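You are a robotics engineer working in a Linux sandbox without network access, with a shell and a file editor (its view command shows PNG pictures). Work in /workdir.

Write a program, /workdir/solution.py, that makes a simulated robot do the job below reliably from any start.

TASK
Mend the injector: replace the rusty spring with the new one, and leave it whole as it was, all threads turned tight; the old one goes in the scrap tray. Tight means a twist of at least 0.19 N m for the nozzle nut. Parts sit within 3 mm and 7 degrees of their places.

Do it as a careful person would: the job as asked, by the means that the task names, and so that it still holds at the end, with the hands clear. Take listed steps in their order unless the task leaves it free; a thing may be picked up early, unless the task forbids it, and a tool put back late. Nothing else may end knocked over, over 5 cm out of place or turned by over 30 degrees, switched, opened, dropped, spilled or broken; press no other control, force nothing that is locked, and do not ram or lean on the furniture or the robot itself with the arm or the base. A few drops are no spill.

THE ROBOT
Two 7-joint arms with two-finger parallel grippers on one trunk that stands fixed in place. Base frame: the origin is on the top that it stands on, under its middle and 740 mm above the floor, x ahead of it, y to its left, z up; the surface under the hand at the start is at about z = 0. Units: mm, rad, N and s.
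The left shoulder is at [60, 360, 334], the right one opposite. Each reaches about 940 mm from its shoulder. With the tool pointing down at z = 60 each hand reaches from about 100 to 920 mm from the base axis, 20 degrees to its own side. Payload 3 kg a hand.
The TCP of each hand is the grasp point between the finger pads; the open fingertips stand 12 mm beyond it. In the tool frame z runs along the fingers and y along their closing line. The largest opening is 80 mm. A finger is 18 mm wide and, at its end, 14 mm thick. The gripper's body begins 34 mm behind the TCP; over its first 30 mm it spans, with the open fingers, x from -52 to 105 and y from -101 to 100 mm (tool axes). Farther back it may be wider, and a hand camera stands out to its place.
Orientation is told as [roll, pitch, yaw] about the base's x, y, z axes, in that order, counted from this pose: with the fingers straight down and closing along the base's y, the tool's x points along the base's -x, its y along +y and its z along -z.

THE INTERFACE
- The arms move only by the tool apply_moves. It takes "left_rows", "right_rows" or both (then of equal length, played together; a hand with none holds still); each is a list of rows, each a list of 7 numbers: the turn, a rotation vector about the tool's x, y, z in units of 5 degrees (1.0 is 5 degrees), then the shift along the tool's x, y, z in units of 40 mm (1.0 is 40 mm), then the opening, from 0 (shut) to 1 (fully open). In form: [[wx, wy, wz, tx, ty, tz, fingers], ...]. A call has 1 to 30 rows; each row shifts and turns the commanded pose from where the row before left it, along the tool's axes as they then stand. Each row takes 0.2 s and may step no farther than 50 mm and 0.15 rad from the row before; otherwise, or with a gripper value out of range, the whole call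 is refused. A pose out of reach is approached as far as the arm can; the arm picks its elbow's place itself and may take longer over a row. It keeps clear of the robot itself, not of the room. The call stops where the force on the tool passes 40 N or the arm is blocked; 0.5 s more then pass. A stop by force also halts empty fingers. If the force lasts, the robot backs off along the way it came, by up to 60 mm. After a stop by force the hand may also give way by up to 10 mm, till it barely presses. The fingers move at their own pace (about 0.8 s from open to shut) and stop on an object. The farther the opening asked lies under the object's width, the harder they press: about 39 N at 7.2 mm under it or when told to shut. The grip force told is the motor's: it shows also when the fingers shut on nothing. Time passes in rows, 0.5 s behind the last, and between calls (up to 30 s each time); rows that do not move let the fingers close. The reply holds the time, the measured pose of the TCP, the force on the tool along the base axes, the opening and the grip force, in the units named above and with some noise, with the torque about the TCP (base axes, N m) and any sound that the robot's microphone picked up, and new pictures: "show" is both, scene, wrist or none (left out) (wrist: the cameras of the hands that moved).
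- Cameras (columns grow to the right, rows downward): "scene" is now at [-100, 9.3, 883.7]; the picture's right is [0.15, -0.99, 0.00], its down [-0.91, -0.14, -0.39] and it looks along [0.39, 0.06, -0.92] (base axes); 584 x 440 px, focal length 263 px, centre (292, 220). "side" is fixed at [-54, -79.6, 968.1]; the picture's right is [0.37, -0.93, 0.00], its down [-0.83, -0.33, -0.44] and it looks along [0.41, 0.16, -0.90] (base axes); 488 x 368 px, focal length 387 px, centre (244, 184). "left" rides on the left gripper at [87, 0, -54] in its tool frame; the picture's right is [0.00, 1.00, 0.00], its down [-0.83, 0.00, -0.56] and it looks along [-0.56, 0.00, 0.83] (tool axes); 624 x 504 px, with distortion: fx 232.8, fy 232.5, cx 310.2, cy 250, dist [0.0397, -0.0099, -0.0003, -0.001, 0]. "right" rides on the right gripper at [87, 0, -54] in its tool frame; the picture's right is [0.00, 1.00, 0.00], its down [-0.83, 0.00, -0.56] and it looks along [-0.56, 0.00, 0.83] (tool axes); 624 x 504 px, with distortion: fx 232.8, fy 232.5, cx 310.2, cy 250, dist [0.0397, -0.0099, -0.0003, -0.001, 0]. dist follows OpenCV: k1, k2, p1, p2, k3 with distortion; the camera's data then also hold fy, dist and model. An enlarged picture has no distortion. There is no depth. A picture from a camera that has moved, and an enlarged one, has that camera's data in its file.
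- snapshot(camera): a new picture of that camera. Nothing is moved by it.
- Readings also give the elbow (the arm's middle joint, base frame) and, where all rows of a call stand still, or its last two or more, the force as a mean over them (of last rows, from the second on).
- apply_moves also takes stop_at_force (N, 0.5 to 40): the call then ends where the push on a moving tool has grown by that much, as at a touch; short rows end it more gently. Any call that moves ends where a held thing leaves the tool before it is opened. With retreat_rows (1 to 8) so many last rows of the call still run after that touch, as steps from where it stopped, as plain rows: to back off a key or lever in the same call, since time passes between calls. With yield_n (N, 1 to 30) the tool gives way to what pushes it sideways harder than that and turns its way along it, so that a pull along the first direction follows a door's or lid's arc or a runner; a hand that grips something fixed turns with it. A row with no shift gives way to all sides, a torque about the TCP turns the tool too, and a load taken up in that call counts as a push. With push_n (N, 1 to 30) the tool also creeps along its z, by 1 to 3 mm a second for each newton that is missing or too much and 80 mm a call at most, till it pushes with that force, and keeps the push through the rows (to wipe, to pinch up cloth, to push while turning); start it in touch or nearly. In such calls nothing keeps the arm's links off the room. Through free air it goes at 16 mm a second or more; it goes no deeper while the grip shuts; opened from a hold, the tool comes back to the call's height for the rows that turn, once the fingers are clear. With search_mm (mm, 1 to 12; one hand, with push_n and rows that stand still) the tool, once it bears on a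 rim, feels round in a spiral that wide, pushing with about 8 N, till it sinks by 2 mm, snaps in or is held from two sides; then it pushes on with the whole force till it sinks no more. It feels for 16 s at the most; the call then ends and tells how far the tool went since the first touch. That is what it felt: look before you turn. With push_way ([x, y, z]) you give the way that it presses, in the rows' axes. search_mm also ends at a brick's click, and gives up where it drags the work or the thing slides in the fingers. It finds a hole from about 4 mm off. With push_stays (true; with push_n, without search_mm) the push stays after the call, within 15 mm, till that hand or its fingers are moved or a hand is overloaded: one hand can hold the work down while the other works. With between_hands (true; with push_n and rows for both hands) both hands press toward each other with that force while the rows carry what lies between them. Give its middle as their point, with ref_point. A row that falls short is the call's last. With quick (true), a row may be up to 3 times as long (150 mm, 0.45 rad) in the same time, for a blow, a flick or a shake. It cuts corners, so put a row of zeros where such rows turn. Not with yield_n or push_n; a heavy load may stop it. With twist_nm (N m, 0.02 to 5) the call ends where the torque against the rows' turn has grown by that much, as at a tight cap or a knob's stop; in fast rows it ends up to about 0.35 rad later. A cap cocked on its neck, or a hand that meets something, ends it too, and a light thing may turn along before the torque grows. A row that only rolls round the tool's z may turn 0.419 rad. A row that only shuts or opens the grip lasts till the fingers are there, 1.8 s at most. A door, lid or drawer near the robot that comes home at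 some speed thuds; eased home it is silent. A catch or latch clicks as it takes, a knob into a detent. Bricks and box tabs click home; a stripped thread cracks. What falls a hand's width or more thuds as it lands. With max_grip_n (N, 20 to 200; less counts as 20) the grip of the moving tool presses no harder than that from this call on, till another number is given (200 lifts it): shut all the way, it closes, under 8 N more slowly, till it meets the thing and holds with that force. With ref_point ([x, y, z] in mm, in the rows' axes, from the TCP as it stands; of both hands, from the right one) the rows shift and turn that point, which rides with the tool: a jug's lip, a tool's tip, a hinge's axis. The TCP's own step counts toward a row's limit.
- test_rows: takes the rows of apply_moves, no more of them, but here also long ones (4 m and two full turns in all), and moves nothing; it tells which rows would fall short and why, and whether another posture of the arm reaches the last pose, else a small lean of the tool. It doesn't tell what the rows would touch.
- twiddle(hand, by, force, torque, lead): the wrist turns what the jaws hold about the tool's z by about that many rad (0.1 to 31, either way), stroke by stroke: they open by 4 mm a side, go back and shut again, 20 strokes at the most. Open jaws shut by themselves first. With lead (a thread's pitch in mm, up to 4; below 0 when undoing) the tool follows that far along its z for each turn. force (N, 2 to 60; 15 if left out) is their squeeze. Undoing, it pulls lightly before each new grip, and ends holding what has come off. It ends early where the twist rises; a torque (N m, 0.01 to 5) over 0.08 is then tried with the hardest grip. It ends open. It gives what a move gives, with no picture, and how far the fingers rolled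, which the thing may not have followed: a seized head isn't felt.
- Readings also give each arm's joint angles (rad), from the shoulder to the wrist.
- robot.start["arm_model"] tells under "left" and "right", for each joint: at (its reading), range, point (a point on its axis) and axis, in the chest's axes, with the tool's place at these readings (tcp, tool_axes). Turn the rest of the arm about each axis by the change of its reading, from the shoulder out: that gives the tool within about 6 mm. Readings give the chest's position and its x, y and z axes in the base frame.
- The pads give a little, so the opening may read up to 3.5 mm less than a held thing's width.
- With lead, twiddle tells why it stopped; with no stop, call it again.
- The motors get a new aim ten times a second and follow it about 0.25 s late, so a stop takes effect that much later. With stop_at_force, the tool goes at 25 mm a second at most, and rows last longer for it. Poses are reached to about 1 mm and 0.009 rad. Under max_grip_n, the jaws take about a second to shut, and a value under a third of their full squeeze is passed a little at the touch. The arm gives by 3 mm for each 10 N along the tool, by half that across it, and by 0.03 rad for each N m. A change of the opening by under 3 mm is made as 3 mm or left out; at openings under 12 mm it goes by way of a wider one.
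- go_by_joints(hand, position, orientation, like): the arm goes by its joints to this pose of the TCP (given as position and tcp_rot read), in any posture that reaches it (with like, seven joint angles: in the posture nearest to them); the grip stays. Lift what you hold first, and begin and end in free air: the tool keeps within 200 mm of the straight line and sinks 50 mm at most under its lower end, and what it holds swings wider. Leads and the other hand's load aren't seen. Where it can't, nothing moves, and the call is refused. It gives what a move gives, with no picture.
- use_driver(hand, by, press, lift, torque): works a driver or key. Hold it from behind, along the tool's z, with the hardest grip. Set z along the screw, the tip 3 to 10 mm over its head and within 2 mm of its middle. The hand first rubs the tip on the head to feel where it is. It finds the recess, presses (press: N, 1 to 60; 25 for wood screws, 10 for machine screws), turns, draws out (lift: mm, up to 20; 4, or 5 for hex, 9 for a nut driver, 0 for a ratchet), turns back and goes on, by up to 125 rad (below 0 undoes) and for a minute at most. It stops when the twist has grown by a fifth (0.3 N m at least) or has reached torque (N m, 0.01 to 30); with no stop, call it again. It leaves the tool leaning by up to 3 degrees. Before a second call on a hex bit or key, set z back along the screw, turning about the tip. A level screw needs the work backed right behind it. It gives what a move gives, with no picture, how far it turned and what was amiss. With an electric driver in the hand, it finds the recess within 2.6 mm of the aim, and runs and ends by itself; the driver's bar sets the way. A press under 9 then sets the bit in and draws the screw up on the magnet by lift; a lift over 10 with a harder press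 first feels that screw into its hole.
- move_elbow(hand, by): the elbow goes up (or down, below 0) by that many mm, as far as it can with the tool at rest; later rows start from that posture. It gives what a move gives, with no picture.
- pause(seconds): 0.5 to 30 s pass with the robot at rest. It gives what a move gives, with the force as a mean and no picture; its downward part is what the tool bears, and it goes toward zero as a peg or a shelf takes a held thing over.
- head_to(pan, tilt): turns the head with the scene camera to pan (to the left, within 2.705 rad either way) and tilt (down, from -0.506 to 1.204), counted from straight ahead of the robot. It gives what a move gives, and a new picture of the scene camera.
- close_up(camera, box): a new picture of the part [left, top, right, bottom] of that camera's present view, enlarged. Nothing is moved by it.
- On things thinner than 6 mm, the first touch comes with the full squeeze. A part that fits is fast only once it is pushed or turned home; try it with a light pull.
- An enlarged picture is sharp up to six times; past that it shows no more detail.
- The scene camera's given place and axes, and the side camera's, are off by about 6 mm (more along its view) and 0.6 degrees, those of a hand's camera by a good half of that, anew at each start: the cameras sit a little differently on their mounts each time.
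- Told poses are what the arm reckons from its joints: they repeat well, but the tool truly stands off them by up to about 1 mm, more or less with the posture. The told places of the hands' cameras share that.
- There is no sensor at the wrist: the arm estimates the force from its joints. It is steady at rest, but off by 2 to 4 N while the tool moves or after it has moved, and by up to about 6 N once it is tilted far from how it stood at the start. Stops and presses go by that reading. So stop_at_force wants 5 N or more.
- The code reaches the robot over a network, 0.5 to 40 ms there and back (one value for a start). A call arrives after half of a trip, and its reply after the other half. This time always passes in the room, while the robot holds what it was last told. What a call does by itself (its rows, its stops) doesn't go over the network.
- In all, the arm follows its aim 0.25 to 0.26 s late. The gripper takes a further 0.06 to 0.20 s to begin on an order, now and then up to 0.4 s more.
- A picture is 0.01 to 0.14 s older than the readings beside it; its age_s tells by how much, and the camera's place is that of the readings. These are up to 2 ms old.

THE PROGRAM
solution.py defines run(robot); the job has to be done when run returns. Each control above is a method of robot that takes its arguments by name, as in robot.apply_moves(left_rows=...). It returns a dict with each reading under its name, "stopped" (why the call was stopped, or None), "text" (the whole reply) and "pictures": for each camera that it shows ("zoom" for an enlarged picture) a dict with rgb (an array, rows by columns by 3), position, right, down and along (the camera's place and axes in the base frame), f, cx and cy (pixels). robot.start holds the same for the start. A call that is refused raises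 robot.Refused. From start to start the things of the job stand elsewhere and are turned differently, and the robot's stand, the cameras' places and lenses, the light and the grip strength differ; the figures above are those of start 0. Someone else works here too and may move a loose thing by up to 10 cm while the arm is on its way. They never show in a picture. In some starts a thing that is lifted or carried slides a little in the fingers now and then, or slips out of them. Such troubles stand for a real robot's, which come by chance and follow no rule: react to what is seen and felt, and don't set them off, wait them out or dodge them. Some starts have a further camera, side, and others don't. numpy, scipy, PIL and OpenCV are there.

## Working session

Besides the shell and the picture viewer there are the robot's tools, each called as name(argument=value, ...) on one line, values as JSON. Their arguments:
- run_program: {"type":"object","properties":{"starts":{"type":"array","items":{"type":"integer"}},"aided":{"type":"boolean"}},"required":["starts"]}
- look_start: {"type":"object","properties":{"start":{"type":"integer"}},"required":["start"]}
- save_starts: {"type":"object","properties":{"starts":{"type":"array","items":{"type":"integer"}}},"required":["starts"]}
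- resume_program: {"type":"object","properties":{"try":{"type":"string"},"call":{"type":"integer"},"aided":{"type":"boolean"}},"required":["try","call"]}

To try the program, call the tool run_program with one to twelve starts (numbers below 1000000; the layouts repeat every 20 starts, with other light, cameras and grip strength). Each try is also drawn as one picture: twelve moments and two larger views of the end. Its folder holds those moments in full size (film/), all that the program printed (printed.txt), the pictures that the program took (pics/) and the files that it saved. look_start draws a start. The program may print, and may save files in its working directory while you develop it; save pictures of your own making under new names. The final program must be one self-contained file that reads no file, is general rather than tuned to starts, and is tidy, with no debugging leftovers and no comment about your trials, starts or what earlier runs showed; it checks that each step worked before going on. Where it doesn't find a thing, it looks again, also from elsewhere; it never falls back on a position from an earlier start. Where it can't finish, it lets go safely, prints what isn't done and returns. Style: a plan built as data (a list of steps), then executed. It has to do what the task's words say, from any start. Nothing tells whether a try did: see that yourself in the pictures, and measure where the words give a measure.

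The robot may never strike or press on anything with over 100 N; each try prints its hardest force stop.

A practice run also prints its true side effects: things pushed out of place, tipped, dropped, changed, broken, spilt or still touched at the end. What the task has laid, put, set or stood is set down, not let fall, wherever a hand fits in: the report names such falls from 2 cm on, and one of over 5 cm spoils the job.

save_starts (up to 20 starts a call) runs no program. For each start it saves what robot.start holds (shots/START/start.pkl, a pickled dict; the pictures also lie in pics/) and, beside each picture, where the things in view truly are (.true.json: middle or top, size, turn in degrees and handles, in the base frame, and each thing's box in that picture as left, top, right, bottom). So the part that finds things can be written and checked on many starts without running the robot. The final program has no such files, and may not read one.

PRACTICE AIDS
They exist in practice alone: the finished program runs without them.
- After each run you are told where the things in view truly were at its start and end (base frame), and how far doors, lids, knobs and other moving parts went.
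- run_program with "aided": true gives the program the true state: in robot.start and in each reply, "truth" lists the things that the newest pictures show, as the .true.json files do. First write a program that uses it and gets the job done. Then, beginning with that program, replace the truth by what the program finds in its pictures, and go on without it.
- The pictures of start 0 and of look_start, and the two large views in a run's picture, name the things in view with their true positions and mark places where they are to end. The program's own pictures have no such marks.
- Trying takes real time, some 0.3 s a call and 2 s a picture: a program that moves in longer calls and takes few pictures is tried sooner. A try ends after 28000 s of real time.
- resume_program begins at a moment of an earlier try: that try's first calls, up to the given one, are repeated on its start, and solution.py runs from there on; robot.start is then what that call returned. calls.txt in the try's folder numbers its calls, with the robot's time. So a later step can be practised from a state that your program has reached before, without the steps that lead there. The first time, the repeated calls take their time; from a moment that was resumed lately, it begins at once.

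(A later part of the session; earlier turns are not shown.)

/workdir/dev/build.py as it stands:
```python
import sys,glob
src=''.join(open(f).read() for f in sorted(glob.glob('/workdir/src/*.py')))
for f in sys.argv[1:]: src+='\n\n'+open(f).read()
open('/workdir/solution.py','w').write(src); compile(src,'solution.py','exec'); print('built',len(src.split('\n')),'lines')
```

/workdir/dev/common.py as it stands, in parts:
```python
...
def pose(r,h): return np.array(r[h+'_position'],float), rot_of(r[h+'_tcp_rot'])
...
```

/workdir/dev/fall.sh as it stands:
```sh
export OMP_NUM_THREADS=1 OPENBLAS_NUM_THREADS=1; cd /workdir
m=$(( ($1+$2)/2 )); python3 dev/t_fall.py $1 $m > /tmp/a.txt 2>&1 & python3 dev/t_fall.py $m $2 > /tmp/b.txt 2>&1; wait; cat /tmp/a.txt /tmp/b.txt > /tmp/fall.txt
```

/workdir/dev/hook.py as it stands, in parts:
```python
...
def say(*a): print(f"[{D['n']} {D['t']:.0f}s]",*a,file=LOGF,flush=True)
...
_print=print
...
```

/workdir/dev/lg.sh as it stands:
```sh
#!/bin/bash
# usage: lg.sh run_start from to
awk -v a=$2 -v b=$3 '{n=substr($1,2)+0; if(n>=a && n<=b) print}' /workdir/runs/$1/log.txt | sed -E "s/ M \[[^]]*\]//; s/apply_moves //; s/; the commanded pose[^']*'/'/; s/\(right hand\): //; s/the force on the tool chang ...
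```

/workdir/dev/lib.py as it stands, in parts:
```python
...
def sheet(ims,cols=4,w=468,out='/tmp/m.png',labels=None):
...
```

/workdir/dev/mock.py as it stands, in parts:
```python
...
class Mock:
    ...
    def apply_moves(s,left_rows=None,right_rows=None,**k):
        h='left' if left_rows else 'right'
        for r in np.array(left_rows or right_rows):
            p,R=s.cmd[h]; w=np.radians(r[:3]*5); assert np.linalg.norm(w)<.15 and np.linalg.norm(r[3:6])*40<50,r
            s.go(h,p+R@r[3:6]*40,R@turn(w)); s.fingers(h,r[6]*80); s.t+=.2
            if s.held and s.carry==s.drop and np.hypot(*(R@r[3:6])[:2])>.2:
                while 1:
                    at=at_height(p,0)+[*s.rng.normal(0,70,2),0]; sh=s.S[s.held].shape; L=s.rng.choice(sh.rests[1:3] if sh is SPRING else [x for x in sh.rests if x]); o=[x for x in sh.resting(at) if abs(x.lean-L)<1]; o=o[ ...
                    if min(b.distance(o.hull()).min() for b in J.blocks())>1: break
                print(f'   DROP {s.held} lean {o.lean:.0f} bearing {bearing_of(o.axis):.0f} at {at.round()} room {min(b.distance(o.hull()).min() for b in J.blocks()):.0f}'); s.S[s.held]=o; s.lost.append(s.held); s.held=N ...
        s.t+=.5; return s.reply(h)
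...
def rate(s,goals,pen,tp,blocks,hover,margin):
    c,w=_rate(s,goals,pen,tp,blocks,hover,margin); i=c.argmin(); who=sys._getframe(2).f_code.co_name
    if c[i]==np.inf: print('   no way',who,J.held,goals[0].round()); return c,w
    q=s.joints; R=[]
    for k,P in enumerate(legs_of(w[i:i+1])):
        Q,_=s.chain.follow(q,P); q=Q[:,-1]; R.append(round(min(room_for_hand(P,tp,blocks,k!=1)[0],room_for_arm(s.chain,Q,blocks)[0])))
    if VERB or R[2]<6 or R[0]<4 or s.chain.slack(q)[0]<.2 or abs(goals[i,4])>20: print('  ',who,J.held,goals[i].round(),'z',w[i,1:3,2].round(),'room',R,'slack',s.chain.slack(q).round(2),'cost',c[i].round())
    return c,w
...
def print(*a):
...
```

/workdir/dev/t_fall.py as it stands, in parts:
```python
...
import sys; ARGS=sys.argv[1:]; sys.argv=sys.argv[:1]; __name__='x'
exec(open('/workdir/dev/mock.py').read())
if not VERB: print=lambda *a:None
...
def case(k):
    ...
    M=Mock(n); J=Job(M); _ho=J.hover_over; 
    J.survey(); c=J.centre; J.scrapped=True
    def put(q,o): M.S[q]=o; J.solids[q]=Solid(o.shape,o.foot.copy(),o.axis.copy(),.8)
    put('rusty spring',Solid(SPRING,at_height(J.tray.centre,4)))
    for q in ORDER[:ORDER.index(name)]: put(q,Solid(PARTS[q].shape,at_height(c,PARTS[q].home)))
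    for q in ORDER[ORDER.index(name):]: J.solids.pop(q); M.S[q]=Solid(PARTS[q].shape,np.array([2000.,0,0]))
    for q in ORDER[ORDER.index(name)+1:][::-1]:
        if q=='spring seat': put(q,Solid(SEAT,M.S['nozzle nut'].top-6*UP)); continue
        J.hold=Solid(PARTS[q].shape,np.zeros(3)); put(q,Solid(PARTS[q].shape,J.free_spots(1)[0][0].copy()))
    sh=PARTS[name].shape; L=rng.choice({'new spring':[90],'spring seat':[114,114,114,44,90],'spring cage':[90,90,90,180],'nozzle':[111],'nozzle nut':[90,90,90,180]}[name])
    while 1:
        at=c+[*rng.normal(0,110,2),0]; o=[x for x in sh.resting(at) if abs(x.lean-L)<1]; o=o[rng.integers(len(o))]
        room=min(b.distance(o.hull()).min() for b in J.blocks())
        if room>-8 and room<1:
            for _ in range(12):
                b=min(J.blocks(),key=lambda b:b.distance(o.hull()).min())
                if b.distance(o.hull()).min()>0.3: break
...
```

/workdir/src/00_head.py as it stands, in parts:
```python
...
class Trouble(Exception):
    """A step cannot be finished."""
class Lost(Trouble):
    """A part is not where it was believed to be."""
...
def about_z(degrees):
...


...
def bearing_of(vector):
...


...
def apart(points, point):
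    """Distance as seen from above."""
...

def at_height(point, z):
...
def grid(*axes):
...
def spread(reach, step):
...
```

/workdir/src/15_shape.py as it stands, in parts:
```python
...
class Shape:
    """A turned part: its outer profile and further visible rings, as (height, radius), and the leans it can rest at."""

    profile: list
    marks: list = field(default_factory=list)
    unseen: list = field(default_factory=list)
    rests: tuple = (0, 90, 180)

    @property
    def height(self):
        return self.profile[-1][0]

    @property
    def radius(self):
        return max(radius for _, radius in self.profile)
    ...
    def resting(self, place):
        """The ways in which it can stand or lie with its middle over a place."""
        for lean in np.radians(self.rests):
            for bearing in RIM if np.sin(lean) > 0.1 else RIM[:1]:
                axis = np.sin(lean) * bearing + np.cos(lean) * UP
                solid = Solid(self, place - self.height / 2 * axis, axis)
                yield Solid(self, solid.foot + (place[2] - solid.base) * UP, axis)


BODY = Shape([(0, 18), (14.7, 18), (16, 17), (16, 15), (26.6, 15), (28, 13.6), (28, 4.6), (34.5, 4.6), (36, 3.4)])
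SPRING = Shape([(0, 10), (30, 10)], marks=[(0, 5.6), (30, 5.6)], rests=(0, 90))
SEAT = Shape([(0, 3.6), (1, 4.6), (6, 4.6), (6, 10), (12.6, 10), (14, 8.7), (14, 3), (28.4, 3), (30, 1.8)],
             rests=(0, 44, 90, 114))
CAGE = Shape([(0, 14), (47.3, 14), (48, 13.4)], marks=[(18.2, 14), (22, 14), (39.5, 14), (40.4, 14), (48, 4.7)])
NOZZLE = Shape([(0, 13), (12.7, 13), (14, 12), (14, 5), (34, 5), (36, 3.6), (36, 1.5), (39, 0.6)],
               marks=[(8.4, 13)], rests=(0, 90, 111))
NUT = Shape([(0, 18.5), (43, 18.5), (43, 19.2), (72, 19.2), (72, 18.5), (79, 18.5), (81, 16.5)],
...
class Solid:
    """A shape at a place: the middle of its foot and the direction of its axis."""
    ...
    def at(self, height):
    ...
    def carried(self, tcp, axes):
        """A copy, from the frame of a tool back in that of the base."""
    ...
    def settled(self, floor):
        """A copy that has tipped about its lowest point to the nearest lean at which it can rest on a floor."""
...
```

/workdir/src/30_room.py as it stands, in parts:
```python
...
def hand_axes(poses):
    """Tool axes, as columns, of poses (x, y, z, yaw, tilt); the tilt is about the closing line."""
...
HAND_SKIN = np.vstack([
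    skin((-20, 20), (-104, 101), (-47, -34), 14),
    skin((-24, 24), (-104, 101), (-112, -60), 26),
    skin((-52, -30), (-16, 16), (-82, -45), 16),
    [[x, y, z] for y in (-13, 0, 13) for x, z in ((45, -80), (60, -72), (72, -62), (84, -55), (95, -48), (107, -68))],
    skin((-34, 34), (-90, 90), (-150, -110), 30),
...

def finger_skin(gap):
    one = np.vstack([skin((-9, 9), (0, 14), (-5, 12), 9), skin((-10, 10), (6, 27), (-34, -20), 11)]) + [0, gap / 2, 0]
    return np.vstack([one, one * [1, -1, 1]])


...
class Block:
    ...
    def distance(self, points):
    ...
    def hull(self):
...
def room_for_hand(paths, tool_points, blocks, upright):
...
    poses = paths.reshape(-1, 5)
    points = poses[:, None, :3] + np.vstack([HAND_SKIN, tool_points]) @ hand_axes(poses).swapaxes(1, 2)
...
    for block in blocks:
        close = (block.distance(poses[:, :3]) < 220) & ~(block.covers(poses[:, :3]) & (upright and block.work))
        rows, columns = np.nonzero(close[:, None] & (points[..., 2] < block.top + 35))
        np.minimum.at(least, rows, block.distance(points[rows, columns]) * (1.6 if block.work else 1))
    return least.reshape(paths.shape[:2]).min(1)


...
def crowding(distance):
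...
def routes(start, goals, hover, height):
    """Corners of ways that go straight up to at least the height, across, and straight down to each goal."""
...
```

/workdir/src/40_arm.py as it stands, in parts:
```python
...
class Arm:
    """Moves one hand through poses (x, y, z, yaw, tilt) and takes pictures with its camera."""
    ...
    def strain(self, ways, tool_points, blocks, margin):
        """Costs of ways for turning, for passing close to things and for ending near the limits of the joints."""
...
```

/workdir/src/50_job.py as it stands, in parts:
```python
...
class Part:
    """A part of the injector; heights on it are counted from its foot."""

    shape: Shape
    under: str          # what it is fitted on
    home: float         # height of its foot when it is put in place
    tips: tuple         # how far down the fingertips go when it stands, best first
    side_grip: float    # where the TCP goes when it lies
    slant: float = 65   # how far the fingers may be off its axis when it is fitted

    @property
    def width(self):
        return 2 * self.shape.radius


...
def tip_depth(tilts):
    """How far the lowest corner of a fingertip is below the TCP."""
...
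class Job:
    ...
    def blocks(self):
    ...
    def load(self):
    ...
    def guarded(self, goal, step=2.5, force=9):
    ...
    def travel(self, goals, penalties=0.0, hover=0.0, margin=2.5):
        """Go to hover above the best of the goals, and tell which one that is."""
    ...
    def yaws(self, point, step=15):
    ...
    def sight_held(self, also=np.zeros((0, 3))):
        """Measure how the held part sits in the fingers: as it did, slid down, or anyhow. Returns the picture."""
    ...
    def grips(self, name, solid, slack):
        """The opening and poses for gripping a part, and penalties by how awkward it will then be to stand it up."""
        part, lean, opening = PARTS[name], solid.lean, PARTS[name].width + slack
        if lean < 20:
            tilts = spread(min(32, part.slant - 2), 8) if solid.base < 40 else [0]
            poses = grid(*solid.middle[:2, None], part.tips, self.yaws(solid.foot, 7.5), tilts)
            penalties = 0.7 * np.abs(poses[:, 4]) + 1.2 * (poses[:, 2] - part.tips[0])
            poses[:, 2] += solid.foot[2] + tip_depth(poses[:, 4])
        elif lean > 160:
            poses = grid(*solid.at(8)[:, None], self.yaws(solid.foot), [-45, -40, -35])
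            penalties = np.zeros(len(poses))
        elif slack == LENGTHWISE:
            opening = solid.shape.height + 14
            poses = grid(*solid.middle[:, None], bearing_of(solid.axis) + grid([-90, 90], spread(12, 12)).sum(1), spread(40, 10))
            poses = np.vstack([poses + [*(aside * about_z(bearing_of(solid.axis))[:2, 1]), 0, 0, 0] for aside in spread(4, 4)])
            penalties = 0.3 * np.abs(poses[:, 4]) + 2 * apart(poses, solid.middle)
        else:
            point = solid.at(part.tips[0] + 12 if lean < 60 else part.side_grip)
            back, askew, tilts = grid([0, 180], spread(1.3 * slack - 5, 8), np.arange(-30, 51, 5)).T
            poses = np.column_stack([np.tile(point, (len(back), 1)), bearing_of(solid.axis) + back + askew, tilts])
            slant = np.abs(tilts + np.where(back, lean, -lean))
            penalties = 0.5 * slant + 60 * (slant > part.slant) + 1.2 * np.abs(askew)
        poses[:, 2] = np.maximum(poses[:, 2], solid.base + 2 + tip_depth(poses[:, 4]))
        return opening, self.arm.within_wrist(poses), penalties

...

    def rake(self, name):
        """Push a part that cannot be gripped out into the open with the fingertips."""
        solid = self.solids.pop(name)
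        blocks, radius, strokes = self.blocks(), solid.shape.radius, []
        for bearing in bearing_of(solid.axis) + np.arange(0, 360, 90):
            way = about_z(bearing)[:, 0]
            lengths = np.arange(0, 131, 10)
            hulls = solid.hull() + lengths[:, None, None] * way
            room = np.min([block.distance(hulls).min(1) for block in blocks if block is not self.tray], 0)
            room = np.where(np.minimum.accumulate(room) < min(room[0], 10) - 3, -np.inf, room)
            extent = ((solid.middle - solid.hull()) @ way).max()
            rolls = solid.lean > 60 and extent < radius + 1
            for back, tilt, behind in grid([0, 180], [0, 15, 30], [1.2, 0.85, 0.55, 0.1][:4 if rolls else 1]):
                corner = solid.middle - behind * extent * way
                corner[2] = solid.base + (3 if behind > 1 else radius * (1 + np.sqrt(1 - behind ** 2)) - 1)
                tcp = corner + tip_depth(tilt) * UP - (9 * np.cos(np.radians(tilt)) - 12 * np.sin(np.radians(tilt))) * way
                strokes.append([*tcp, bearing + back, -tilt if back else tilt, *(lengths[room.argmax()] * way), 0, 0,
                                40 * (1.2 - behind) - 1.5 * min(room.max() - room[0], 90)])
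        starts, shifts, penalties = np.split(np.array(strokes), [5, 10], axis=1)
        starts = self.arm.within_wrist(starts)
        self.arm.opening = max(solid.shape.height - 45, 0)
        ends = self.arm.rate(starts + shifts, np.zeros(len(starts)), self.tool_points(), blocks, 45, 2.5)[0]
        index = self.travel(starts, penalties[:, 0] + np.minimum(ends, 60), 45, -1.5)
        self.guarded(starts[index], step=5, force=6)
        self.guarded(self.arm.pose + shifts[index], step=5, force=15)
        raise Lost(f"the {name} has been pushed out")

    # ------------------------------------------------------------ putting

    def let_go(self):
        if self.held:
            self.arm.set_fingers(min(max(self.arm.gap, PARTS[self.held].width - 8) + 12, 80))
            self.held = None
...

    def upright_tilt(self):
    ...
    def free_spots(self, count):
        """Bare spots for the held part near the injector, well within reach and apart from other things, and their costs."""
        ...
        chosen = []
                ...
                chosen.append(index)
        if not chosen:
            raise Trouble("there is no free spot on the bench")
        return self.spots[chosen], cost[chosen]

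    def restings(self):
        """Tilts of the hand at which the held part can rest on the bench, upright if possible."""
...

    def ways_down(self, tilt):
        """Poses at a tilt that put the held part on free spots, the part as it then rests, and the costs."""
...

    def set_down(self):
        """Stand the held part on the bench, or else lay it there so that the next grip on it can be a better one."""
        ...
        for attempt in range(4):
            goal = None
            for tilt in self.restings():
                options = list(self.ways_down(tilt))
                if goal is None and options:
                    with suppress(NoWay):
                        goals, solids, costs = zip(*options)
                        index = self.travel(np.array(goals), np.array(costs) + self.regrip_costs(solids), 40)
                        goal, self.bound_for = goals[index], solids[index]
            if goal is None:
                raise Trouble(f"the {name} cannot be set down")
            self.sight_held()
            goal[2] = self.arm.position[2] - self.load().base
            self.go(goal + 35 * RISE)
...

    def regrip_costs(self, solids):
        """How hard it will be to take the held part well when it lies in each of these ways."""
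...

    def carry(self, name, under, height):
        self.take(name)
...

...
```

```bash
cd /workdir && python3 - <<'EOF'
s=open('src/15_shape.py').read()
s=s.replace('''    """A turned part: its outer profile and further visible rings, as (height, radius), and the leans it can rest at."""
''','''    """A turned part: its outer profile and further visible rings, as (height, radius).

    Its rests are the leans at which it can stand or lie, each with how far off it may be let go to settle there.
    """
''')
s=s.replace("    rests: tuple = (0, 90, 180)","    rests: dict = field(default_factory=lambda: {0: 13, 90: 15, 180: 5})")
s=s.replace("for lean in np.radians(self.rests):","for lean in np.radians(list(self.rests)):")
s=s.replace("rests=(0, 90))","rests={0: 20, 90: 20})")
s=s.replace("rests=(0, 44, 90, 114))","rests={0: 4, 44: 18, 90: 4, 114: 12})")
s=s.replace("rests=(0, 90, 111))","rests={0: 33, 90: 4, 111: 12})")
open('src/15_shape.py','w').write(s)
s=open('src/50_job.py').read()
a=s.index("    def restings(self):"); b=s.index("    def set_down(self):")
s=s[:a]+'''    def put_at(self, spot, yaw, tilt):
        """The pose of the hand at which the held part touches the bench over a spot, and the part as it then settles."""
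        solid = self.hold.carried(spot, hand_axes(np.array([*spot, yaw, tilt])))
        shift = at_height(spot - solid.middle, -solid.base)
        return np.array([*(spot + shift), yaw, tilt]), Solid(solid.shape, solid.foot + shift, solid.axis).settled(0)

    def restings(self):
        """Tilts of the hand at which the held part can be let go on the bench, those that leave it most upright first."""
        poses = np.array([self.put_at(np.zeros(3), 0, tilt)[0] for tilt in round(self.arm.pose[4]) + spread(160, 1)])
        room = room_for_hand(poses[:, None], finger_skin(0), [], upright=True)
        fine = (room > 5) & (poses[:, 2] > tip_depth(poses[:, 4]) - 4) & (np.abs(poses[:, 4]) < 66)
        tilts, leans = poses[:, 4], np.degrees(np.arccos(np.clip((hand_axes(poses) @ self.hold.axis)[:, 2], -1, 1)))
        for rest, leeway in self.hold.shape.rests.items():
            for extreme in (0.2, 3):
                costs = np.abs(leans - rest) + 0.1 * np.abs(tilts - self.arm.pose[4]) + extreme * np.maximum(np.abs(tilts) - 20, 0)
                costs = np.where(fine & (np.abs(leans - rest) <= leeway), costs + 0.3 * crowding(room), np.inf)
                if costs.min() < np.inf:
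                    yield tilts[costs.argmin()]

'''+s[b:]
s=s.replace('''            for tilt in self.restings():
                options = list(self.ways_down(tilt))
                if goal is None and options:
                    with suppress(NoWay):
                        goals, solids, costs = zip(*options)
                        index = self.travel(np.array(goals), np.array(costs) + self.regrip_costs(solids), 40)
                        goal, self.bound_for = goals[index], solids[index]
            if goal is None:
                raise Trouble(f"the {name} cannot be set down")
            self.sight_held()
''','''            goal = self.find_rest()
            self.sight_held()
''').replace("            goal = None\n            goal = self.find_rest()","            goal = self.find_rest()")
s=s.replace('''    def set_down(self):''','''    def find_rest(self):
        """Carry the held part to above the best place for it on the bench; returns the pose that sets it down."""
        spots = self.free_spots(10)
        for tilt in dict.fromkeys(self.restings()):
            goals, solids, costs = zip(*[(*self.put_at(spot, yaw, tilt), cost) for spot, cost in spots for yaw in self.yaws(spot)])
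            with suppress(NoWay):
                index = self.travel(np.array(goals), np.array(costs) + self.regrip_costs(solids), 40)
                self.bound_for = solids[index]
                return goals[index]
        raise Trouble(f"the {self.held} cannot be set down")

    def set_down(self):''')
s=s.replace('''        if not chosen:
            raise Trouble("there is no free spot on the bench")
        return self.spots[chosen], cost[chosen]
''','''        if not chosen:
            raise Trouble("there is no free spot on the bench")
        return list(zip(self.spots[chosen], cost[chosen]))
''')
s=s.replace("slant: float = 65 ","slant: float = 92 ")
s=s.replace("penalties = 0.5 * slant + 60 * (slant > part.slant) + 1.2 * np.abs(askew)","left = slant - np.where(back, 50, 30)\n            penalties = 0.5 * slant + 1.0 * np.maximum(left, 0) + 60 * (slant > part.slant) + 1.2 * np.abs(askew)")
open('src/50_job.py','w').write(s)
s=open('dev/mock.py').read()
s=s.replace("L=s.rng.choice(sh.rests[1:3] if sh is SPRING else [x for x in sh.rests if x])","L=s.rng.choice([x for x in sh.rests if x])")
s=s.replace("who=sys._getframe(2).f_code.co_name","who=sys._getframe(2).f_code.co_name if sys._getframe(1).f_code.co_name=='travel' else '(rated)'")
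s=s.replace("    if c[i]==np.inf: print('   no way'","    if who=='hover_over' and c[i]<np.inf: return c,w\n    if c[i]==np.inf: print('   no way'")
open('dev/mock.py','w').write(s)
EOF
sed -i 's/J.free_spots(1)\[0\]\[0\].copy()/J.free_spots(1)[0][0].copy()/' dev/t_fall.py; dev/fall.sh 0 40; cut -c1-150 /tmp/fall.txt
```

```text
0 s 17 new spring [740 -31] room 1 ok 90@-20>70 2s
1 s 9 spring seat [ 785 -194] room 42 ok 114@20>138 90@0>90 44@5>49 0@0>0 21s
2 s 16 spring cage [269 115] room 3 ok 90@10>-80 2s
3 s 16 nozzle [24 76] room 11 ok 111@50>-62 0@0>-0 22s
4 s 14 nozzle nut [576  53] room 40 ok 180@-35>145 90@-30>60 14s
5 s 13 new spring [ 456 -157] room 1 ok 90@30>-60L 90@-25>65 11s
6 s 8 spring seat [ 790 -411] room 170 ok 114@-25>89 44@-25>19 7s
7 s 18 spring cage [ 545 -239] room 21 ok 90@20>-70 2s
8 s 14 nozzle [ 556 -384] room 96 ok 111@40>-71 1s
9 s 8 nozzle nut [ 622 -312] room 85 ok 180@-35>145 90@-10>80 28s
10 s 15 new spring [225 -56] room 15 ok 90@0>90 2s
11 s 2 spring seat [745   5] room 121 ok 114@-20>94 44@35>-9 8s
12 s 12 spring cage [319 316] room 0 ok 90@-15>75 1s
13 s 17 nozzle [603  15] room 43 ok 111@-20>91 2s
14 s 3 nozzle nut [ 487 -303] room 81 ok 180@-45>135 90@-25>65 12s
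15 s 18 new spring [ 681 -287] room 35 ok 90@-25>65 2s
16 s 10 spring seat [374 244] room 43 ok 114@-20>94 44@5>49 0@0>0 12s
17 s 14 spring cage [ 638 -195] room 1 ok 180@-35>145 90@-25>65 9s
18 s 17 nozzle [471 -56] room 10 ok 111@20>132 90@-25>65 12s
19 s 11 nozzle nut [704 -84] room 1 ok 90@-20>70 2s
20 s 17 new spring [641 -82] room 0 ok 90@10>100L 90@-25>65 17s
21 s 6 spring seat [300 -58] room 1 ok 44@30>41 0@0>-0 11s
22 s 15 spring cage [ 173 -113] room 56 ok 90@25>-65 3s
23 s 0 nozzle [  0 127] room 60 ok 111@40>151 111@30>141 90@0>90 39s
24 s 7 nozzle nut [ 633 -258] room 4 ok 90@30>-60 1s
25 s 10 new spring [ 55 132] room 78 LOOP 90@30>120 90@25>115 90@25>115 90@25>115 90@25>115 90@25>115 70s
26 s 17 spring seat [ 741 -177] room 13 ok 114@-30>85 44@35>-9 14s
27 s 0 spring cage [340 186] room 45 ok 90@0>90 2s
28 s 13 nozzle [537 -98] room 2 ok 111@-10>-124 90@35>-55 16s
29 s 18 nozzle nut [ 519 -170] room 1 ok 90@0>90 1s
30 s 2 new spring [ 677 -237] room 30 ok 90@0>90 1s
31 s 10 spring seat [335 201] room 1 ok 90@-30>60 44@-30>14 11s
32 s 17 spring cage [ 678 -133] room 15 ok 90@0>50L 90@40>-50 14s
33 s 17 nozzle [533 -65] room 5 ok 111@35>-76 2s
34 s 1 nozzle nut [379   7] room 1 ok 90@10>100 90@-25>65 19s
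35 s 2 new spring [680  -3] room 69 ok 90@40>-50 2s
36 s 7 spring seat [ 641 -129] room 0 TROUBLE there is no free way for the arm rake 1s
37 s 3 spring cage [ 545 -275] room 60 ok 90@40>-50 2s
38 s 4 nozzle [691 -81] room 40 ok 111@5>116 90@-25>65 12s
39 s 19 nozzle nut [466 -92] room 37 ok 90@25>115 90@-25>65 14s
```

```bash
cd /workdir && python3 - <<'EOF'
s=open('src/30_room.py').read()
s=s.replace("least = points[:, :len(HAND_SKIN) if upright else None, 2].min(1)","least = 3 * (points[:, :len(HAND_SKIN) if upright else None, 2].min(1) - 3)")
s=s.replace('''"""Least distance of the hand and its load from the bench and the blocks along each path."""''','''"""Least distance of the hand and its load from the blocks along each path; what is known closely counts as farther."""''')
open('src/30_room.py','w').write(s)
EOF
export OMP_NUM_THREADS=1; V=1 python3 dev/t_fall.py 25 | cut -c1-150 | head -12;  V=1 python3 dev/t_fall.py 36 | cut -c1-150 | tail -5
```

```text
   take None [ 49. 129.  17.  30.  30.] z [205.  62.] room [96, 9, 11] slack [0.88] cost 245.0
   (rated) new spring [319. 273.  17. -23. -30.] z [92. 92.] room [6, 8, 3] slack [0.14] cost 162.0
   find_rest new spring [ 68. 158.  17.  13.  30.] z [35. 57.] room [15, 16, 8] slack [0.91] cost 223.0
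   take None [ 68. 158.  17.  13.  25.] z [61. 62.] room [25, 18, 16] slack [0.88] cost 211.0
   (rated) new spring [332. 271.  17. 187. -30.] z [92. 92.] room [13, 11, 10] slack [0.51] cost 73.0
   find_rest new spring [ 68. 158.  17.  13.  25.] z [35. 57.] room [22, 19, 16] slack [0.88] cost 195.0
   take None [ 68. 158.  17.  13.  25.] z [61. 62.] room [18, 18, 16] slack [0.88] cost 216.0
   (rated) new spring [332. 271.  17. 187. -30.] z [92. 92.] room [13, 11, 10] slack [0.51] cost 73.0
   find_rest new spring [ 68. 158.  17.  13.  25.] z [35. 57.] room [22, 19, 16] slack [0.88] cost 195.0
   take None [ 68. 158.  17.  13.  25.] z [61. 62.] room [18, 18, 16] slack [0.88] cost 216.0
   (rated) new spring [332. 271.  17. 187. -30.] z [92. 92.] room [13, 11, 10] slack [0.51] cost 73.0
   find_rest new spring [ 68. 158.  17.  13.  25.] z [35. 57.] room [22, 19, 16] slack [0.88] cost 195.0
   no way take None [ 641. -132.   17.   43.  -30.]
   no way take None [ 645. -130.   17.  -27.  -40.]
   (rated) None [658. -68.  17.  75.  15.] z [205. 205.] room [137, 124, 11] slack [0.82] cost 36.0
   no way rake None [ 634. -158.   15.   75.    0.]
36 s 7 spring seat [ 641 -129] room 0 TROUBLE there is no free way for the arm rake 1s
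```

```bash
cd /workdir && python3 - <<'EOF'
s=open('src/50_job.py').read()
a=s.index("    def rake(self, name):"); b=s.index("    # ------------------------------------------------------------ putting")
s=s[:a]+'''    def strokes(self, solid, blocks):
        """Starts and shifts of the shut fingertips that would push a part into the open, and a penalty for each."""
        lengths, radius = np.arange(0, 131, 10), solid.shape.radius
        for bearing in bearing_of(solid.axis) + np.arange(0, 360, 45):
            way, across = about_z(bearing)[:, :2].T
            room = np.min([block.distance(solid.hull() + lengths[:, None, None] * way).min(1) for block in blocks], 0)
            room = np.where(np.minimum.accumulate(room) < min(room[0], 10) - 3, -np.inf, np.minimum(room, 90))
            extent = ((solid.middle - solid.hull()) @ way).max()
            rolls = solid.lean > 60 and extent < radius + 1
            for yaw, tilt, behind, aside in grid(self.yaws(solid.foot), np.arange(-30, 46, 15),
                                                 [1.2, 0.85, 0.55][:3 if rolls else 1], spread(6, 6)):
                tips = FINGERTIPS @ hand_axes(np.array([0, 0, 0, yaw, tilt])).T
                lift = 0.6 * radius if behind > 1 else radius * (1 + np.sqrt(1 - behind ** 2)) - 2
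                tcp = solid.middle - (behind * extent + (tips @ way).max()) * way + aside * across
                tcp[2] = solid.base + lift + tip_depth(tilt)
                yield [*tcp, yaw, tilt, *(lengths[room.argmax()] * way), 0, 0,
                       40 * (1.2 - behind) + 2 * abs(aside) + 10 * ((bearing - bearing_of(solid.axis)) % 90 > 1) - 1.5 * room.max()]

    def rake(self, name):
        """Push a part that cannot be gripped out into the open."""
        solid = self.solids.pop(name)
        self.arm.opening, blocks = 0, self.blocks()
        starts, shifts, penalties = np.split(np.array(list(self.strokes(solid, blocks))), [5, 10], axis=1)
        room = np.min([room_for_hand((starts + part * shifts)[:, None], finger_skin(0), blocks, upright=True)
                       for part in (0.1, 0.3, 0.6, 1)], 0)
        try:
            index = self.travel(starts, np.where((room > 0) & shifts.any(1), penalties[:, 0] + crowding(room), np.inf), 45, -1.5)
        finally:
            self.solids[name] = solid
        self.guarded(starts[index], step=5, force=6)
        self.guarded(self.arm.pose + shifts[index], step=5, force=15)
        raise Lost(f"the {name} has been pushed out")

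'''+s[b:]
a=s.index("    def regrip_costs(self, solids):"); b=s.index("    def carry(self")
s=s[:a]+'''    def regrip_costs(self, goals, solids):
        """How hard it will be to take the held part better when it has been laid down in each of these ways."""
        if solids[0].lean < 20:
            return 0.0
        regrips = []
        for goal, solid in zip(goals, solids):
            opening, poses, penalties = self.grips(self.held, solid, 17)
            regrips.append(poses[(penalties + np.abs(poses[:, 3] - goal[3]) + 2 * np.abs(poses[:, 4] - 5) ** 2 / 100).argmin()])
        ways = routes(self.arm.pose, np.array(regrips), 45, 200)
        costs = self.arm.strain(ways, finger_skin(opening), self.blocks(), 2.5)
        return np.minimum(costs - min(costs.min(), 1000), 120) + 60 * (apart(np.array(goals), self.solids[self.held].middle) < 45)

'''+s[b:]
s=s.replace("self.regrip_costs(solids)","self.regrip_costs(goals, solids)")
open('src/50_job.py','w').write(s)
s=open('src/30_room.py').read()
s=s.replace("def finger_skin(gap):","FINGERTIPS = grid([-9, 9], [-14, 14], [12])\n\n\ndef finger_skin(gap):").replace("])\n\n\nFINGERTIPS","])\nFINGERTIPS")
open('src/30_room.py','w').write(s)
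EOF
dev/fall.sh 20 80; cut -c1-150 /tmp/fall.txt | awk '{ $2=""; print }' | sed 's/spring //; s/nozzle nut/nut/; s/room //' 
```

```text
20  17 new [641 -82] 0 ok 90@10>100L 90@45>-45 8s
21  6 seat [300 -58] 1 ok 44@30>41 0@0>-0 11s
22  15 cage [ 173 -113] 56 ok 90@25>-65 3s
23  0 nozzle [ 0 127] 60 ok 111@40>151 111@30>141 90@0>90 30s
24  7 nut [ 633 -258] 4 ok 90@30>-60 1s
25  10 new [ 55 132] 78 ok 90@30>120 90@25>115 90@0>90 90@-25>65 22s
26  17 seat [ 741 -177] 13 ok 114@-30>85 44@-30>14 6s
27  0 cage [340 186] 45 ok 90@0>90 2s
28  13 nozzle [537 -98] 2 ok 111@-10>-124 90@45>-45 10s
29  18 nut [ 519 -170] 1 ok 90@0>90 2s
30  2 new [ 677 -237] 30 ok 90@0>90 1s
31  10 seat [335 201] 1 ok 90@-30>60 44@-25>19 7s
32  17 cage [ 678 -133] 15 ok 90@0>50L 90@45>-45 9s
33  17 nozzle [533 -65] 5 ok 111@35>-76 2s
34  1 nut [379 7] 1 ok 90@10>100 90@-30>60 9s
35  2 new [680 -3] 69 ok 90@-30>60 2s
36  7 seat [ 641 -129] 0 TROUBLE there is no free way for the arm rake 14s
37  3 cage [ 545 -275] 60 ok 90@45>-45 2s
38  4 nozzle [691 -81] 40 ok 111@5>116 90@-30>60 7s
39  19 nut [466 -92] 37 ok 90@25>115 90@-30>60 8s
40  11 new [ 477 -213] 27 ok 90@35>125 90@-30>60 6s
41  13 seat [ 605 -259] 38 ok 90@10>-80 44@35>-9 6s
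42  1 cage [191 113] 70 ok 180@-35>145 90@-30>60 9s
43  10 nozzle [380 66] 21 ok 111@15>129 90@-25>65 10s
44  13 nut [686 -66] 12 ok 90@-25>65 2s
45  18 new [ 526 -115] 15 ok 90@-10>80 2s
46  10 seat [437 101] 1 ok 90@30>-94L 90@-25>65 44@-25>19 13s
47  1 cage [ 316 -179] 20 ok 90@45>-45 2s
48  2 nozzle [ 743 -109] 44 ok 111@-30>82 2s
49  0 nut [407 106] 5 ok 90@20>-70 2s
50  15 new [252 104] 7 ok 90@10>99L 90@-30>60 7s
51  7 seat [ 527 -121] 18 ok 90@30>4L 90@45>-45 44@45>1 11s
52  19 cage [633 -57] 1 ok 90@35>-55 1s
53  15 nozzle [216 128] 2 ok 111@0>-180L 111@-30>81 9s
54  6 nut [283 167] 15 ok 90@10>100 90@-30>60 9s
55  19 new [ 754 -267] 47 ok 90@0>-90 1s
56  7 seat [630 67] 104 ok 44@35>-9 2s
57  1 cage [356 201] 28 ok 90@45>-45 2s
58  10 nozzle [151 47] 55 ok 111@45>-67 1s
59  15 nut [481 241] 4 ok 90@0>90 1s
60  3 new [555 -41] 14 ok 90@30>-60 2s
61  8 seat [ 636 -196] 1 ok 114@0>-155L 114@45>-69 44@30>-14 8s
62  8 cage [ 433 -182] 16 ok 90@-10>80L 90@45>-45 8s
63  9 nozzle [ 951 -413] 193 TROUBLE there is no free way for the arm rake 30s
64  10 nut [375 278] 71 ok 180@-35>145 90@0>90 90@-25>65 18s
65  3 new [617 6] 44 ok 90@-25>65 2s
66  18 seat [ 536 -184] 11 ok 90@-30>60 44@-30>14 9s
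67  15 cage [463 123] 1 ok 90@-10>80L 90@-25>65 6s
68  9 nozzle [ 790 -152] 40 ok 111@0>111 90@-30>60 7s
69  1 nut [342 323] 105 ok 90@10>-80 3s
70  12 new [157 385] 1 TROUBLE there is no free way for the arm rake 11s
71  19 seat [ 673 -163] 5 ok rake 30 114@0>-114 90@40>-50 44@30>-14 38s
72  19 cage [489 -21] 0 ok 180@-35>145 90@-30>60 6s
73  16 nozzle [391 -12] 27 ok 111@20>131 90@-30>60 9s
74  3 nut [626 -49] 1 ok 180@-35>145 90@-30>60 8s
75  13 new [644 -85] 0 ok 90@0>-90L 90@40>-50 6s
76  11 seat [788 -22] 99 ok 90@10>100 44@45>1 8s
77  1 cage [242 322] 78 ok 180@-35>145 90@25>115 90@-25>65 17s
78  14 nozzle [475 -52] 1 ok 111@25>137 90@-30>60 10s
79  2 nut [512 -89] 1 ok 180@-35>145 90@-30>60 8s
```

```bash
cd /workdir && python3 - <<'EOF'
s=open('src/50_job.py').read()
s=s.replace('''            room = np.min([block.distance(solid.hull() + lengths[:, None, None] * way).min(1) for block in blocks], 0)
''','''            hulls = solid.hull() + lengths[:, None, None] * way
            room = np.min([block.distance(hulls) for block in blocks] + [880 - apart(hulls, self.arm.chain.shoulder)], (0, 2))
''')
open('src/50_job.py','w').write(s)
EOF
cat > dev/x_drop.py <<'EOF'
# practice only: open the fingers on purpose during some carries
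RNG=np.random.default_rng(int(time.time()*1000)%2**31); DROP=dict(left=3,row=None,p=0.4)
_pull=Job.pull
def pull(self,name):
    DROP['row']=int(RNG.integers(8,45)) if DROP['left'] and RNG.random()<DROP['p'] else None
    return _pull(self,name)
Job.pull=pull
_send=Arm.send
def send(self,rows,**o):
    j=D['job']
    if j.held and DROP['row'] is not None and 'max_grip_n' not in o:
        if DROP['row']>=len(rows): DROP['row']-=len(rows)
        elif j.load().base<25 or 'stop_at_force' in o: DROP['row']=0
        else:
            k=DROP['row']; DROP['row']=None; DROP['left']-=1; rows=[list(r) for r in rows[:k+3]]
            for r in rows[k:]: r[6]=min(self.gap+22,80)/80
            _send(self,rows); say('DROP',j.held,self.position); _print('DROP',j.held)
            _send(self,[[0,0,0,0,0,0,rows[-1][6]]]*4+[[0,0,0,0,0,0,0]]*0)
            self.reply=dict(self.reply,stopped='left the tool',text='left the tool'); return
    _send(self,rows,**o)
Arm.send=send
EOF
export OMP_NUM_THREADS=1; python3 dev/t_fall.py 63 | cut -c1-150; python3 dev/build.py dev/hook.py dev/x_drop.py
```

```text
63 s 9 nozzle [ 951 -413] room 193 TROUBLE there is no free way for the arm rake 67s
built 1745 lines
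```

run_program(starts=[9,12,18,5,2,0], aided=true)

```text
start 9: the program ran to its end; ended at 929 s after 296 calls; force stops 0; side effects: none; picture: runs/022_start9/film.png
truly, at the start (base frame, mm): new spring middle [651.0, -204.0, 15.0], turned -119.0 degrees; nozzle middle [695.0, -230.0, 164.0], turned 90.0 degrees; nozzle nut middle [695.0, -230.0, 126.0], turned 90.0 degrees; scrap tray top [662.0, -12.0, 4.0], turned -2.0 degrees; leaflet middle [458.0, -315.0, 133.0], turned 89.0 degrees; carton middle [429.0, -606.0, 28.0], turned 92.0 degrees; carton middle [418.0, 131.0, 23.0], turned 87.0 degrees; grease tin middle [310.0, 117.0, 30.0], turned 91.0 degrees; lapping tin middle [322.0, -617.0, 23.0], turned 89.0 degrees; cleaner spray can middle [327.0, -705.0, 100.0], turned 86.0 degrees
truly, at the end (base frame, mm): new spring middle [695.0, -231.0, 111.0], turned -126.0 degrees; nozzle middle [695.0, -230.0, 164.0], turned 9.0 degrees; nozzle nut middle [695.0, -230.0, 126.0], turned 115.0 degrees; rusty spring middle [665.0, -16.0, 19.0], turned 18.0 degrees; scrap tray top [662.0, -12.0, 4.0], turned -2.0 degrees; leaflet middle [458.0, -315.0, 133.0], turned 89.0 degrees; scrap tray middle [662.0, -12.0, 14.0], turned -2.0 degrees
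DROP nozzle
Taking stock: the nozzle is not in the fingers.
DROP rusty spring
Taking stock: the rusty spring is not in the fingers.
Taking stock: the nozzle nut is not in the fingers.
The injector is mended.
real 1067 cpu 150 MB 370

start 12: the program ran to its end; ended at 610 s after 116 calls; force stops 0; side effects: none; picture: runs/022_start12/film.png
truly, at the start (base frame, mm): new spring middle [157.0, 228.0, 15.0], turned 114.0 degrees; nozzle nut middle [205.0, 230.0, 126.0], turned -90.0 degrees; scrap tray top [197.0, 41.0, 4.0], turned -174.0 degrees; leaflet middle [493.0, 278.0, 133.0], turned -95.0 degrees; grease tin middle [590.0, -117.0, 30.0], turned -89.0 degrees; cleaner spray can middle [573.0, 705.0, 100.0], turned -94.0 degrees; carton middle [471.0, 606.0, 28.0], turned -88.0 degrees; carton middle [482.0, -131.0, 23.0], turned -93.0 degrees; carton middle [475.0, 710.0, 23.0], turned -95.0 degrees; lapping tin middle [578.0, 617.0, 23.0], turned -91.0 degrees
truly, at the end (base frame, mm): new spring middle [157.0, 228.0, 15.0], turned 114.0 degrees; spring seat middle [204.0, 230.0, 135.0], turned -90.0 degrees; spring cage middle [204.0, 230.0, 120.0], turned -90.0 degrees; nozzle nut middle [299.0, 238.0, 18.0], turned -120.0 degrees; scrap tray top [197.0, 41.0, 4.0], turned -174.0 degrees; leaflet middle [493.0, 278.0, 133.0], turned -95.0 degrees; carton middle [471.0, 606.0, 28.0], turned -88.0 degrees
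DROP nozzle nut
Taking stock: the nozzle nut is not in the fingers.
Stopped: the nozzle is not to be seen. Not done: unscrew the nozzle nut and set it aside; set the nozzle aside; set the spring cage aside; rest the spring seat on the nut; put the rusty spring in the scrap tray; fit the new spring; fit the spring seat; fit the spring cage; fit the nozzle; set the nozzle nut on its thread; screw the nozzle nut tight; take the hand clear.
real 897 cpu 298 MB 1761

start 18: the program ran to its end; ended at 625 s after 209 calls; force stops 0; side effects: none; picture: runs/022_start18/film.png
truly, at the start (base frame, mm): new spring middle [537.0, -152.0, 15.0], turned -139.0 degrees; nozzle middle [595.0, -130.0, 164.0], turned 90.0 degrees; nozzle nut middle [595.0, -130.0, 126.0], turned 90.0 degrees; scrap tray top [557.0, 132.0, 4.0], turned 115.0 degrees; scrap tray middle [557.0, 132.0, 14.0], turned 115.0 degrees
truly, at the end (base frame, mm): new spring middle [595.0, -130.0, 111.0], turned -117.0 degrees; nozzle middle [595.0, -130.0, 164.0], turned 36.0 degrees; nozzle nut middle [595.0, -130.0, 126.0], turned -149.0 degrees; rusty spring middle [559.0, 127.0, 19.0], turned 45.0 degrees; scrap tray top [557.0, 132.0, 4.0], turned 115.0 degrees; leaflet middle [326.0, -140.0, 133.0], turned 90.0 degrees; scrap tray middle [557.0, 132.0, 14.0], turned 115.0 degrees
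Taking stock: the nozzle is not in the fingers.
The injector is mended.
real 728 cpu 78 MB 359

start 5: the program ran to its end; ended at 876 s after 275 calls; force stops 0; side effects: none; picture: runs/022_start5/film.png
truly, at the start (base frame, mm): new spring middle [346.0, 55.0, 15.0], turned -109.0 degrees; nozzle middle [305.0, 130.0, 164.0], turned -90.0 degrees; nozzle nut middle [305.0, 130.0, 126.0], turned -90.0 degrees; scrap tray top [303.0, -90.0, 4.0], turned 133.0 degrees; carton middle [571.0, 506.0, 28.0], turned -88.0 degrees; leaflet middle [601.0, 149.0, 133.0], turned -90.0 degrees; carton middle [582.0, -231.0, 23.0], turned -93.0 degrees; cleaner spray can middle [673.0, 605.0, 100.0], turned -94.0 degrees; grease tin middle [690.0, -217.0, 30.0], turned -89.0 degrees; carton middle [575.0, 610.0, 23.0], turned -95.0 degrees; lapping tin middle [678.0, 517.0, 23.0], turned -91.0 degrees; scrap tray middle [303.0, -90.0, 14.0], turned 133.0 degrees; carton middle [575.0, -340.0, 20.0], turned -95.0 degrees
truly, at the end (base frame, mm): 
DROP nozzle
Taking stock: the nozzle is not in the fingers.
DROP spring cage
Taking stock: the spring cage is not in the fingers.
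DROP rusty spring
Taking stock: the rusty spring is not in the fingers.
The injector is mended.
real 1041 cpu 161 MB 1125

start 2: the program did not end by itself; ended at 368 s after 111 calls; force stops 0; side effects: none; picture: runs/022_start2/film.png
truly, at the start (base frame, mm): new spring middle [766.0, -77.0, 15.0], turned 95.0 degrees; nozzle middle [595.0, -130.0, 164.0], turned 90.0 degrees; nozzle nut middle [595.0, -130.0, 126.0], turned 90.0 degrees; scrap tray top [521.0, 12.0, 4.0], turned 55.0 degrees; scrap tray middle [521.0, 12.0, 14.0], turned 55.0 degrees; leaflet middle [309.0, -225.0, 133.0], turned 93.0 degrees; carton middle [318.0, 231.0, 23.0], turned 87.0 degrees
truly, at the end (base frame, mm): new spring middle [766.0, -77.0, 15.0], turned 95.0 degrees; spring seat middle [685.0, 11.0, 13.0], turned 170.0 degrees; spring cage middle [646.0, -23.0, 14.0], turned 136.0 degrees; nozzle middle [701.0, 25.0, 20.0], turned 87.0 degrees; nozzle nut middle [720.0, -176.0, 41.0], turned 22.0 degrees; rusty spring middle [737.0, -43.0, 10.0], turned 2.0 degrees; scrap tray top [521.0, 12.0, 4.0], turned 55.0 degrees; scrap tray middle [521.0, 12.0, 14.0], turned 55.0 degrees; leaflet middle [309.0, -225.0, 133.0], turned 93.0 degrees
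DROP spring cage
Taking stock: the spring cage is not in the fingers.

start 0: the program ran to its end; ended at 636 s after 205 calls; force stops 0; side effects: none; picture: runs/022_start0/film.png
truly, at the start (base frame, mm): new spring middle [203.0, 97.0, 15.0], turned -98.0 degrees; nozzle nut middle [255.0, 80.0, 126.0], turned -90.0 degrees; scrap tray top [311.0, -98.0, 4.0], turned 152.0 degrees; leaflet middle [555.0, 79.0, 133.0], turned -86.0 degrees; carton middle [521.0, 456.0, 28.0], turned -88.0 degrees; carton middle [532.0, -281.0, 23.0], turned -93.0 degrees; grease tin middle [640.0, -268.0, 30.0], turned -89.0 degrees; cleaner spray can middle [623.0, 555.0, 100.0], turned -94.0 degrees; lapping tin middle [628.0, 467.0, 23.0], turned -91.0 degrees; scrap tray middle [311.0, -98.0, 14.0], turned 152.0 degrees; carton middle [525.0, 559.0, 23.0], turned -95.0 degrees; carton middle [525.0, -390.0, 20.0], turned -95.0 degrees
truly, at the end (base frame, mm): new spring middle [255.0, 80.0, 111.0], turned -106.0 degrees; nozzle middle [256.0, 80.0, 164.0], turned -158.0 degrees; nozzle nut middle [255.0, 80.0, 126.0], turned -70.0 degrees; rusty spring middle [307.0, -99.0, 19.0], turned -123.0 degrees; scrap tray top [311.0, -98.0, 4.0], turned 152.0 degrees; scrap tray middle [311.0, -98.0, 14.0], turned 152.0 degrees; leaflet middle [555.0, 79.0, 133.0], turned -86.0 degrees
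DROP spring seat
DROP nozzle
The injector is mended.
real 757 cpu 71 MB 359
```

View /workdir/runs/022_start12/film.png

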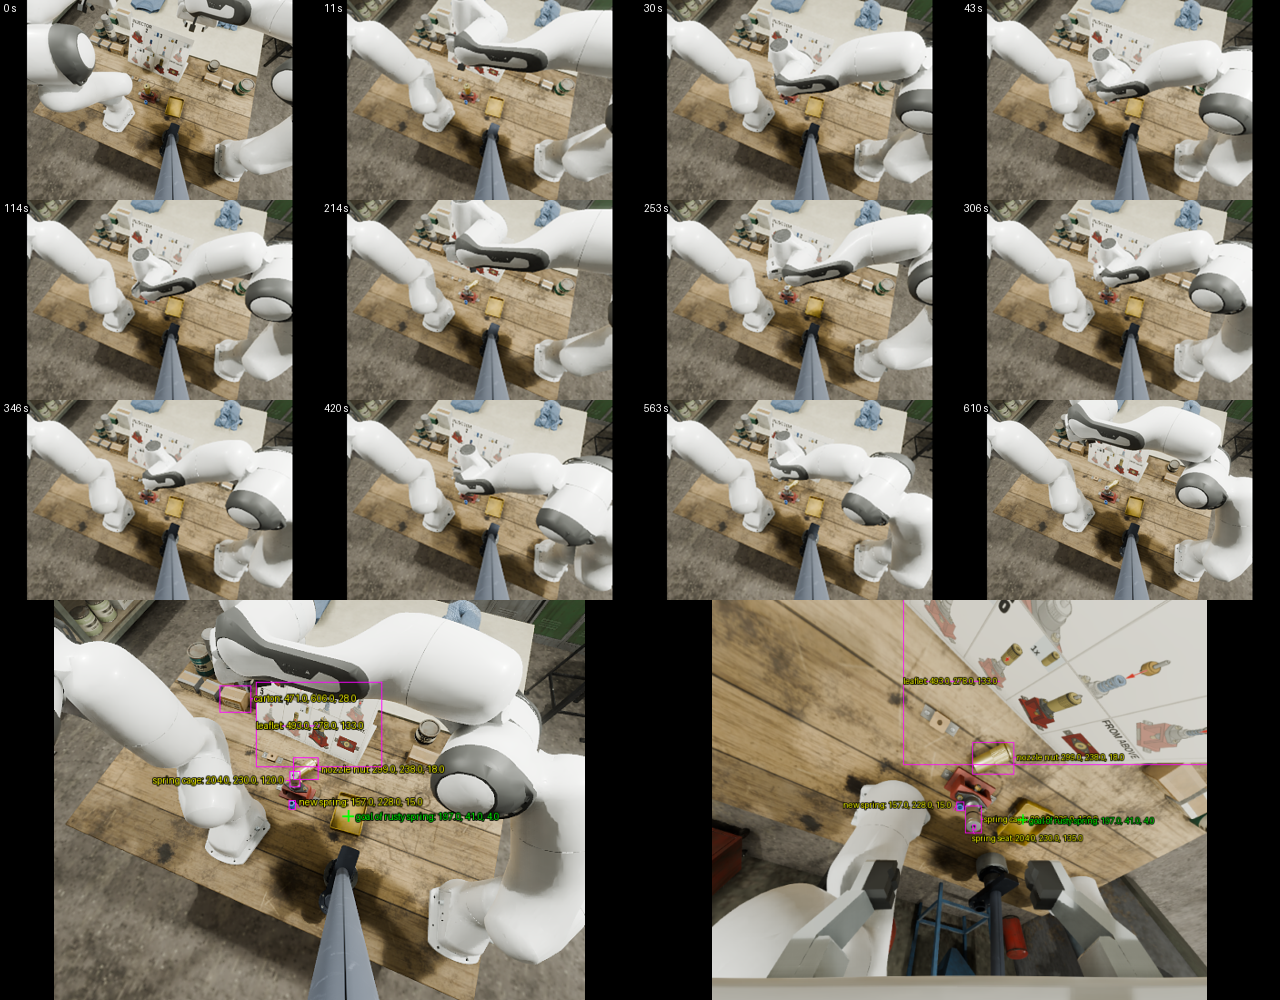

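```bash
cd /workdir && dev/lg.sh 022_start12 27 37 190 | grep -vE "rate "; ls runs/022_start12/pics/*.png | sed 's/.*\///' | tr '\n' ' ' | cut -c1-500; cat > dev/pics.py <<'EOF'
import sys,glob; exec(open('/workdir/dev/lib.py').read())
d=sys.argv[1]; fs=[glob.glob(f'/workdir/runs/{d}/pics/{int(n):03d}_*.png')[0] for n in sys.argv[2:]]
sheet([np.array(Image.open(f).convert('RGB')) for f in fs],cols=min(len(fs),3),w=520,labels=sys.argv[2:])
EOF
```

```text
27 grip [204.9, 230.1, 156.8] F [1.1, -0.8, 1.2] gap 58.8 0.1 
30 twiddle {'hand': 'right', 'by': -31, 'force': 30, 'lead': np.float64(-1.25)} [205.3, 229.5, 156.7] F [0.2, -0.6, -0.1] gap 57.1 0.0 ['fingers rolled: -16.93', 'strokes: 6'] [ 21. 43. 61. 
31 fit#7 turn_nut nozzle nut 0.74 [205.4 229. 90.9] moved [ 0. -0.3 0.1] lean 0.2 ERR [ 0.4 -0.8 -0.6] 0
32 grip [205.4, 229.5, 156.6] F [0.1, -0.8, 0.0] gap 37.1 41.0 
33 {'sf': 20} [204.8, 229.3, 267.0] F [1.4, -2.0, -1.7] gap 37.1 41.3 
34 fit#8 sight_held nozzle nut 0.74 [204.9 229.2 201.5] moved [-0.7 0.2 0.4] lean 0.5 ERR [-0.2 -0.8 0. ] 0
34 fit#9 sight_held nozzle nut 0.74 [204.9 229.2 201.6] moved [-0.7 0.3 9.5] lean 0.5 ERR [-0.3 -0.7 0.1] 0
34 sight_held (([-0.1, -0.5, 65.4]), ([ 0.3, 0.1, -57.3]))
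34 set_down
35 DROP nozzle nut [240.3 222.2 267.6]
37 grip [240.2, 222.3, 267.5] F [0.3, -0.3, 1.7] gap 0.0 30.4 
37 >> Taking stock: the nozzle nut is not in the fingers.
37 take_stock
000_left.png 000_right.png 000_scene.png 000_side.png 009_right.png 010_zoom.png 013_right.png 014_zoom.png 016_right.png 017_zoom.png 020_zoom.png 023_zoom.png 025_zoom.png 034_zoom.png 041_zoom.png 044_zoom.png 056_right.png 058_right.png 060_right.png 063_zoom.png 064_zoom.png 066_zoom.png 067_zoom.png 070_zoom.png 071_zoom.png 074_zoom.png 077_zoom.png 079_zoom.png 081_zoom.png 083_zoom.png 086_zoom.png 088_zoom.png 092_zoom.png 095_zoom.png 097_zoom.png 100_zoom.png 103_zoom.png 105_zoom.pn
```

```bash
cd /workdir && python3 dev/pics.py 022_start12 34 41 44 56 58 60
```

```text
(no output)
```

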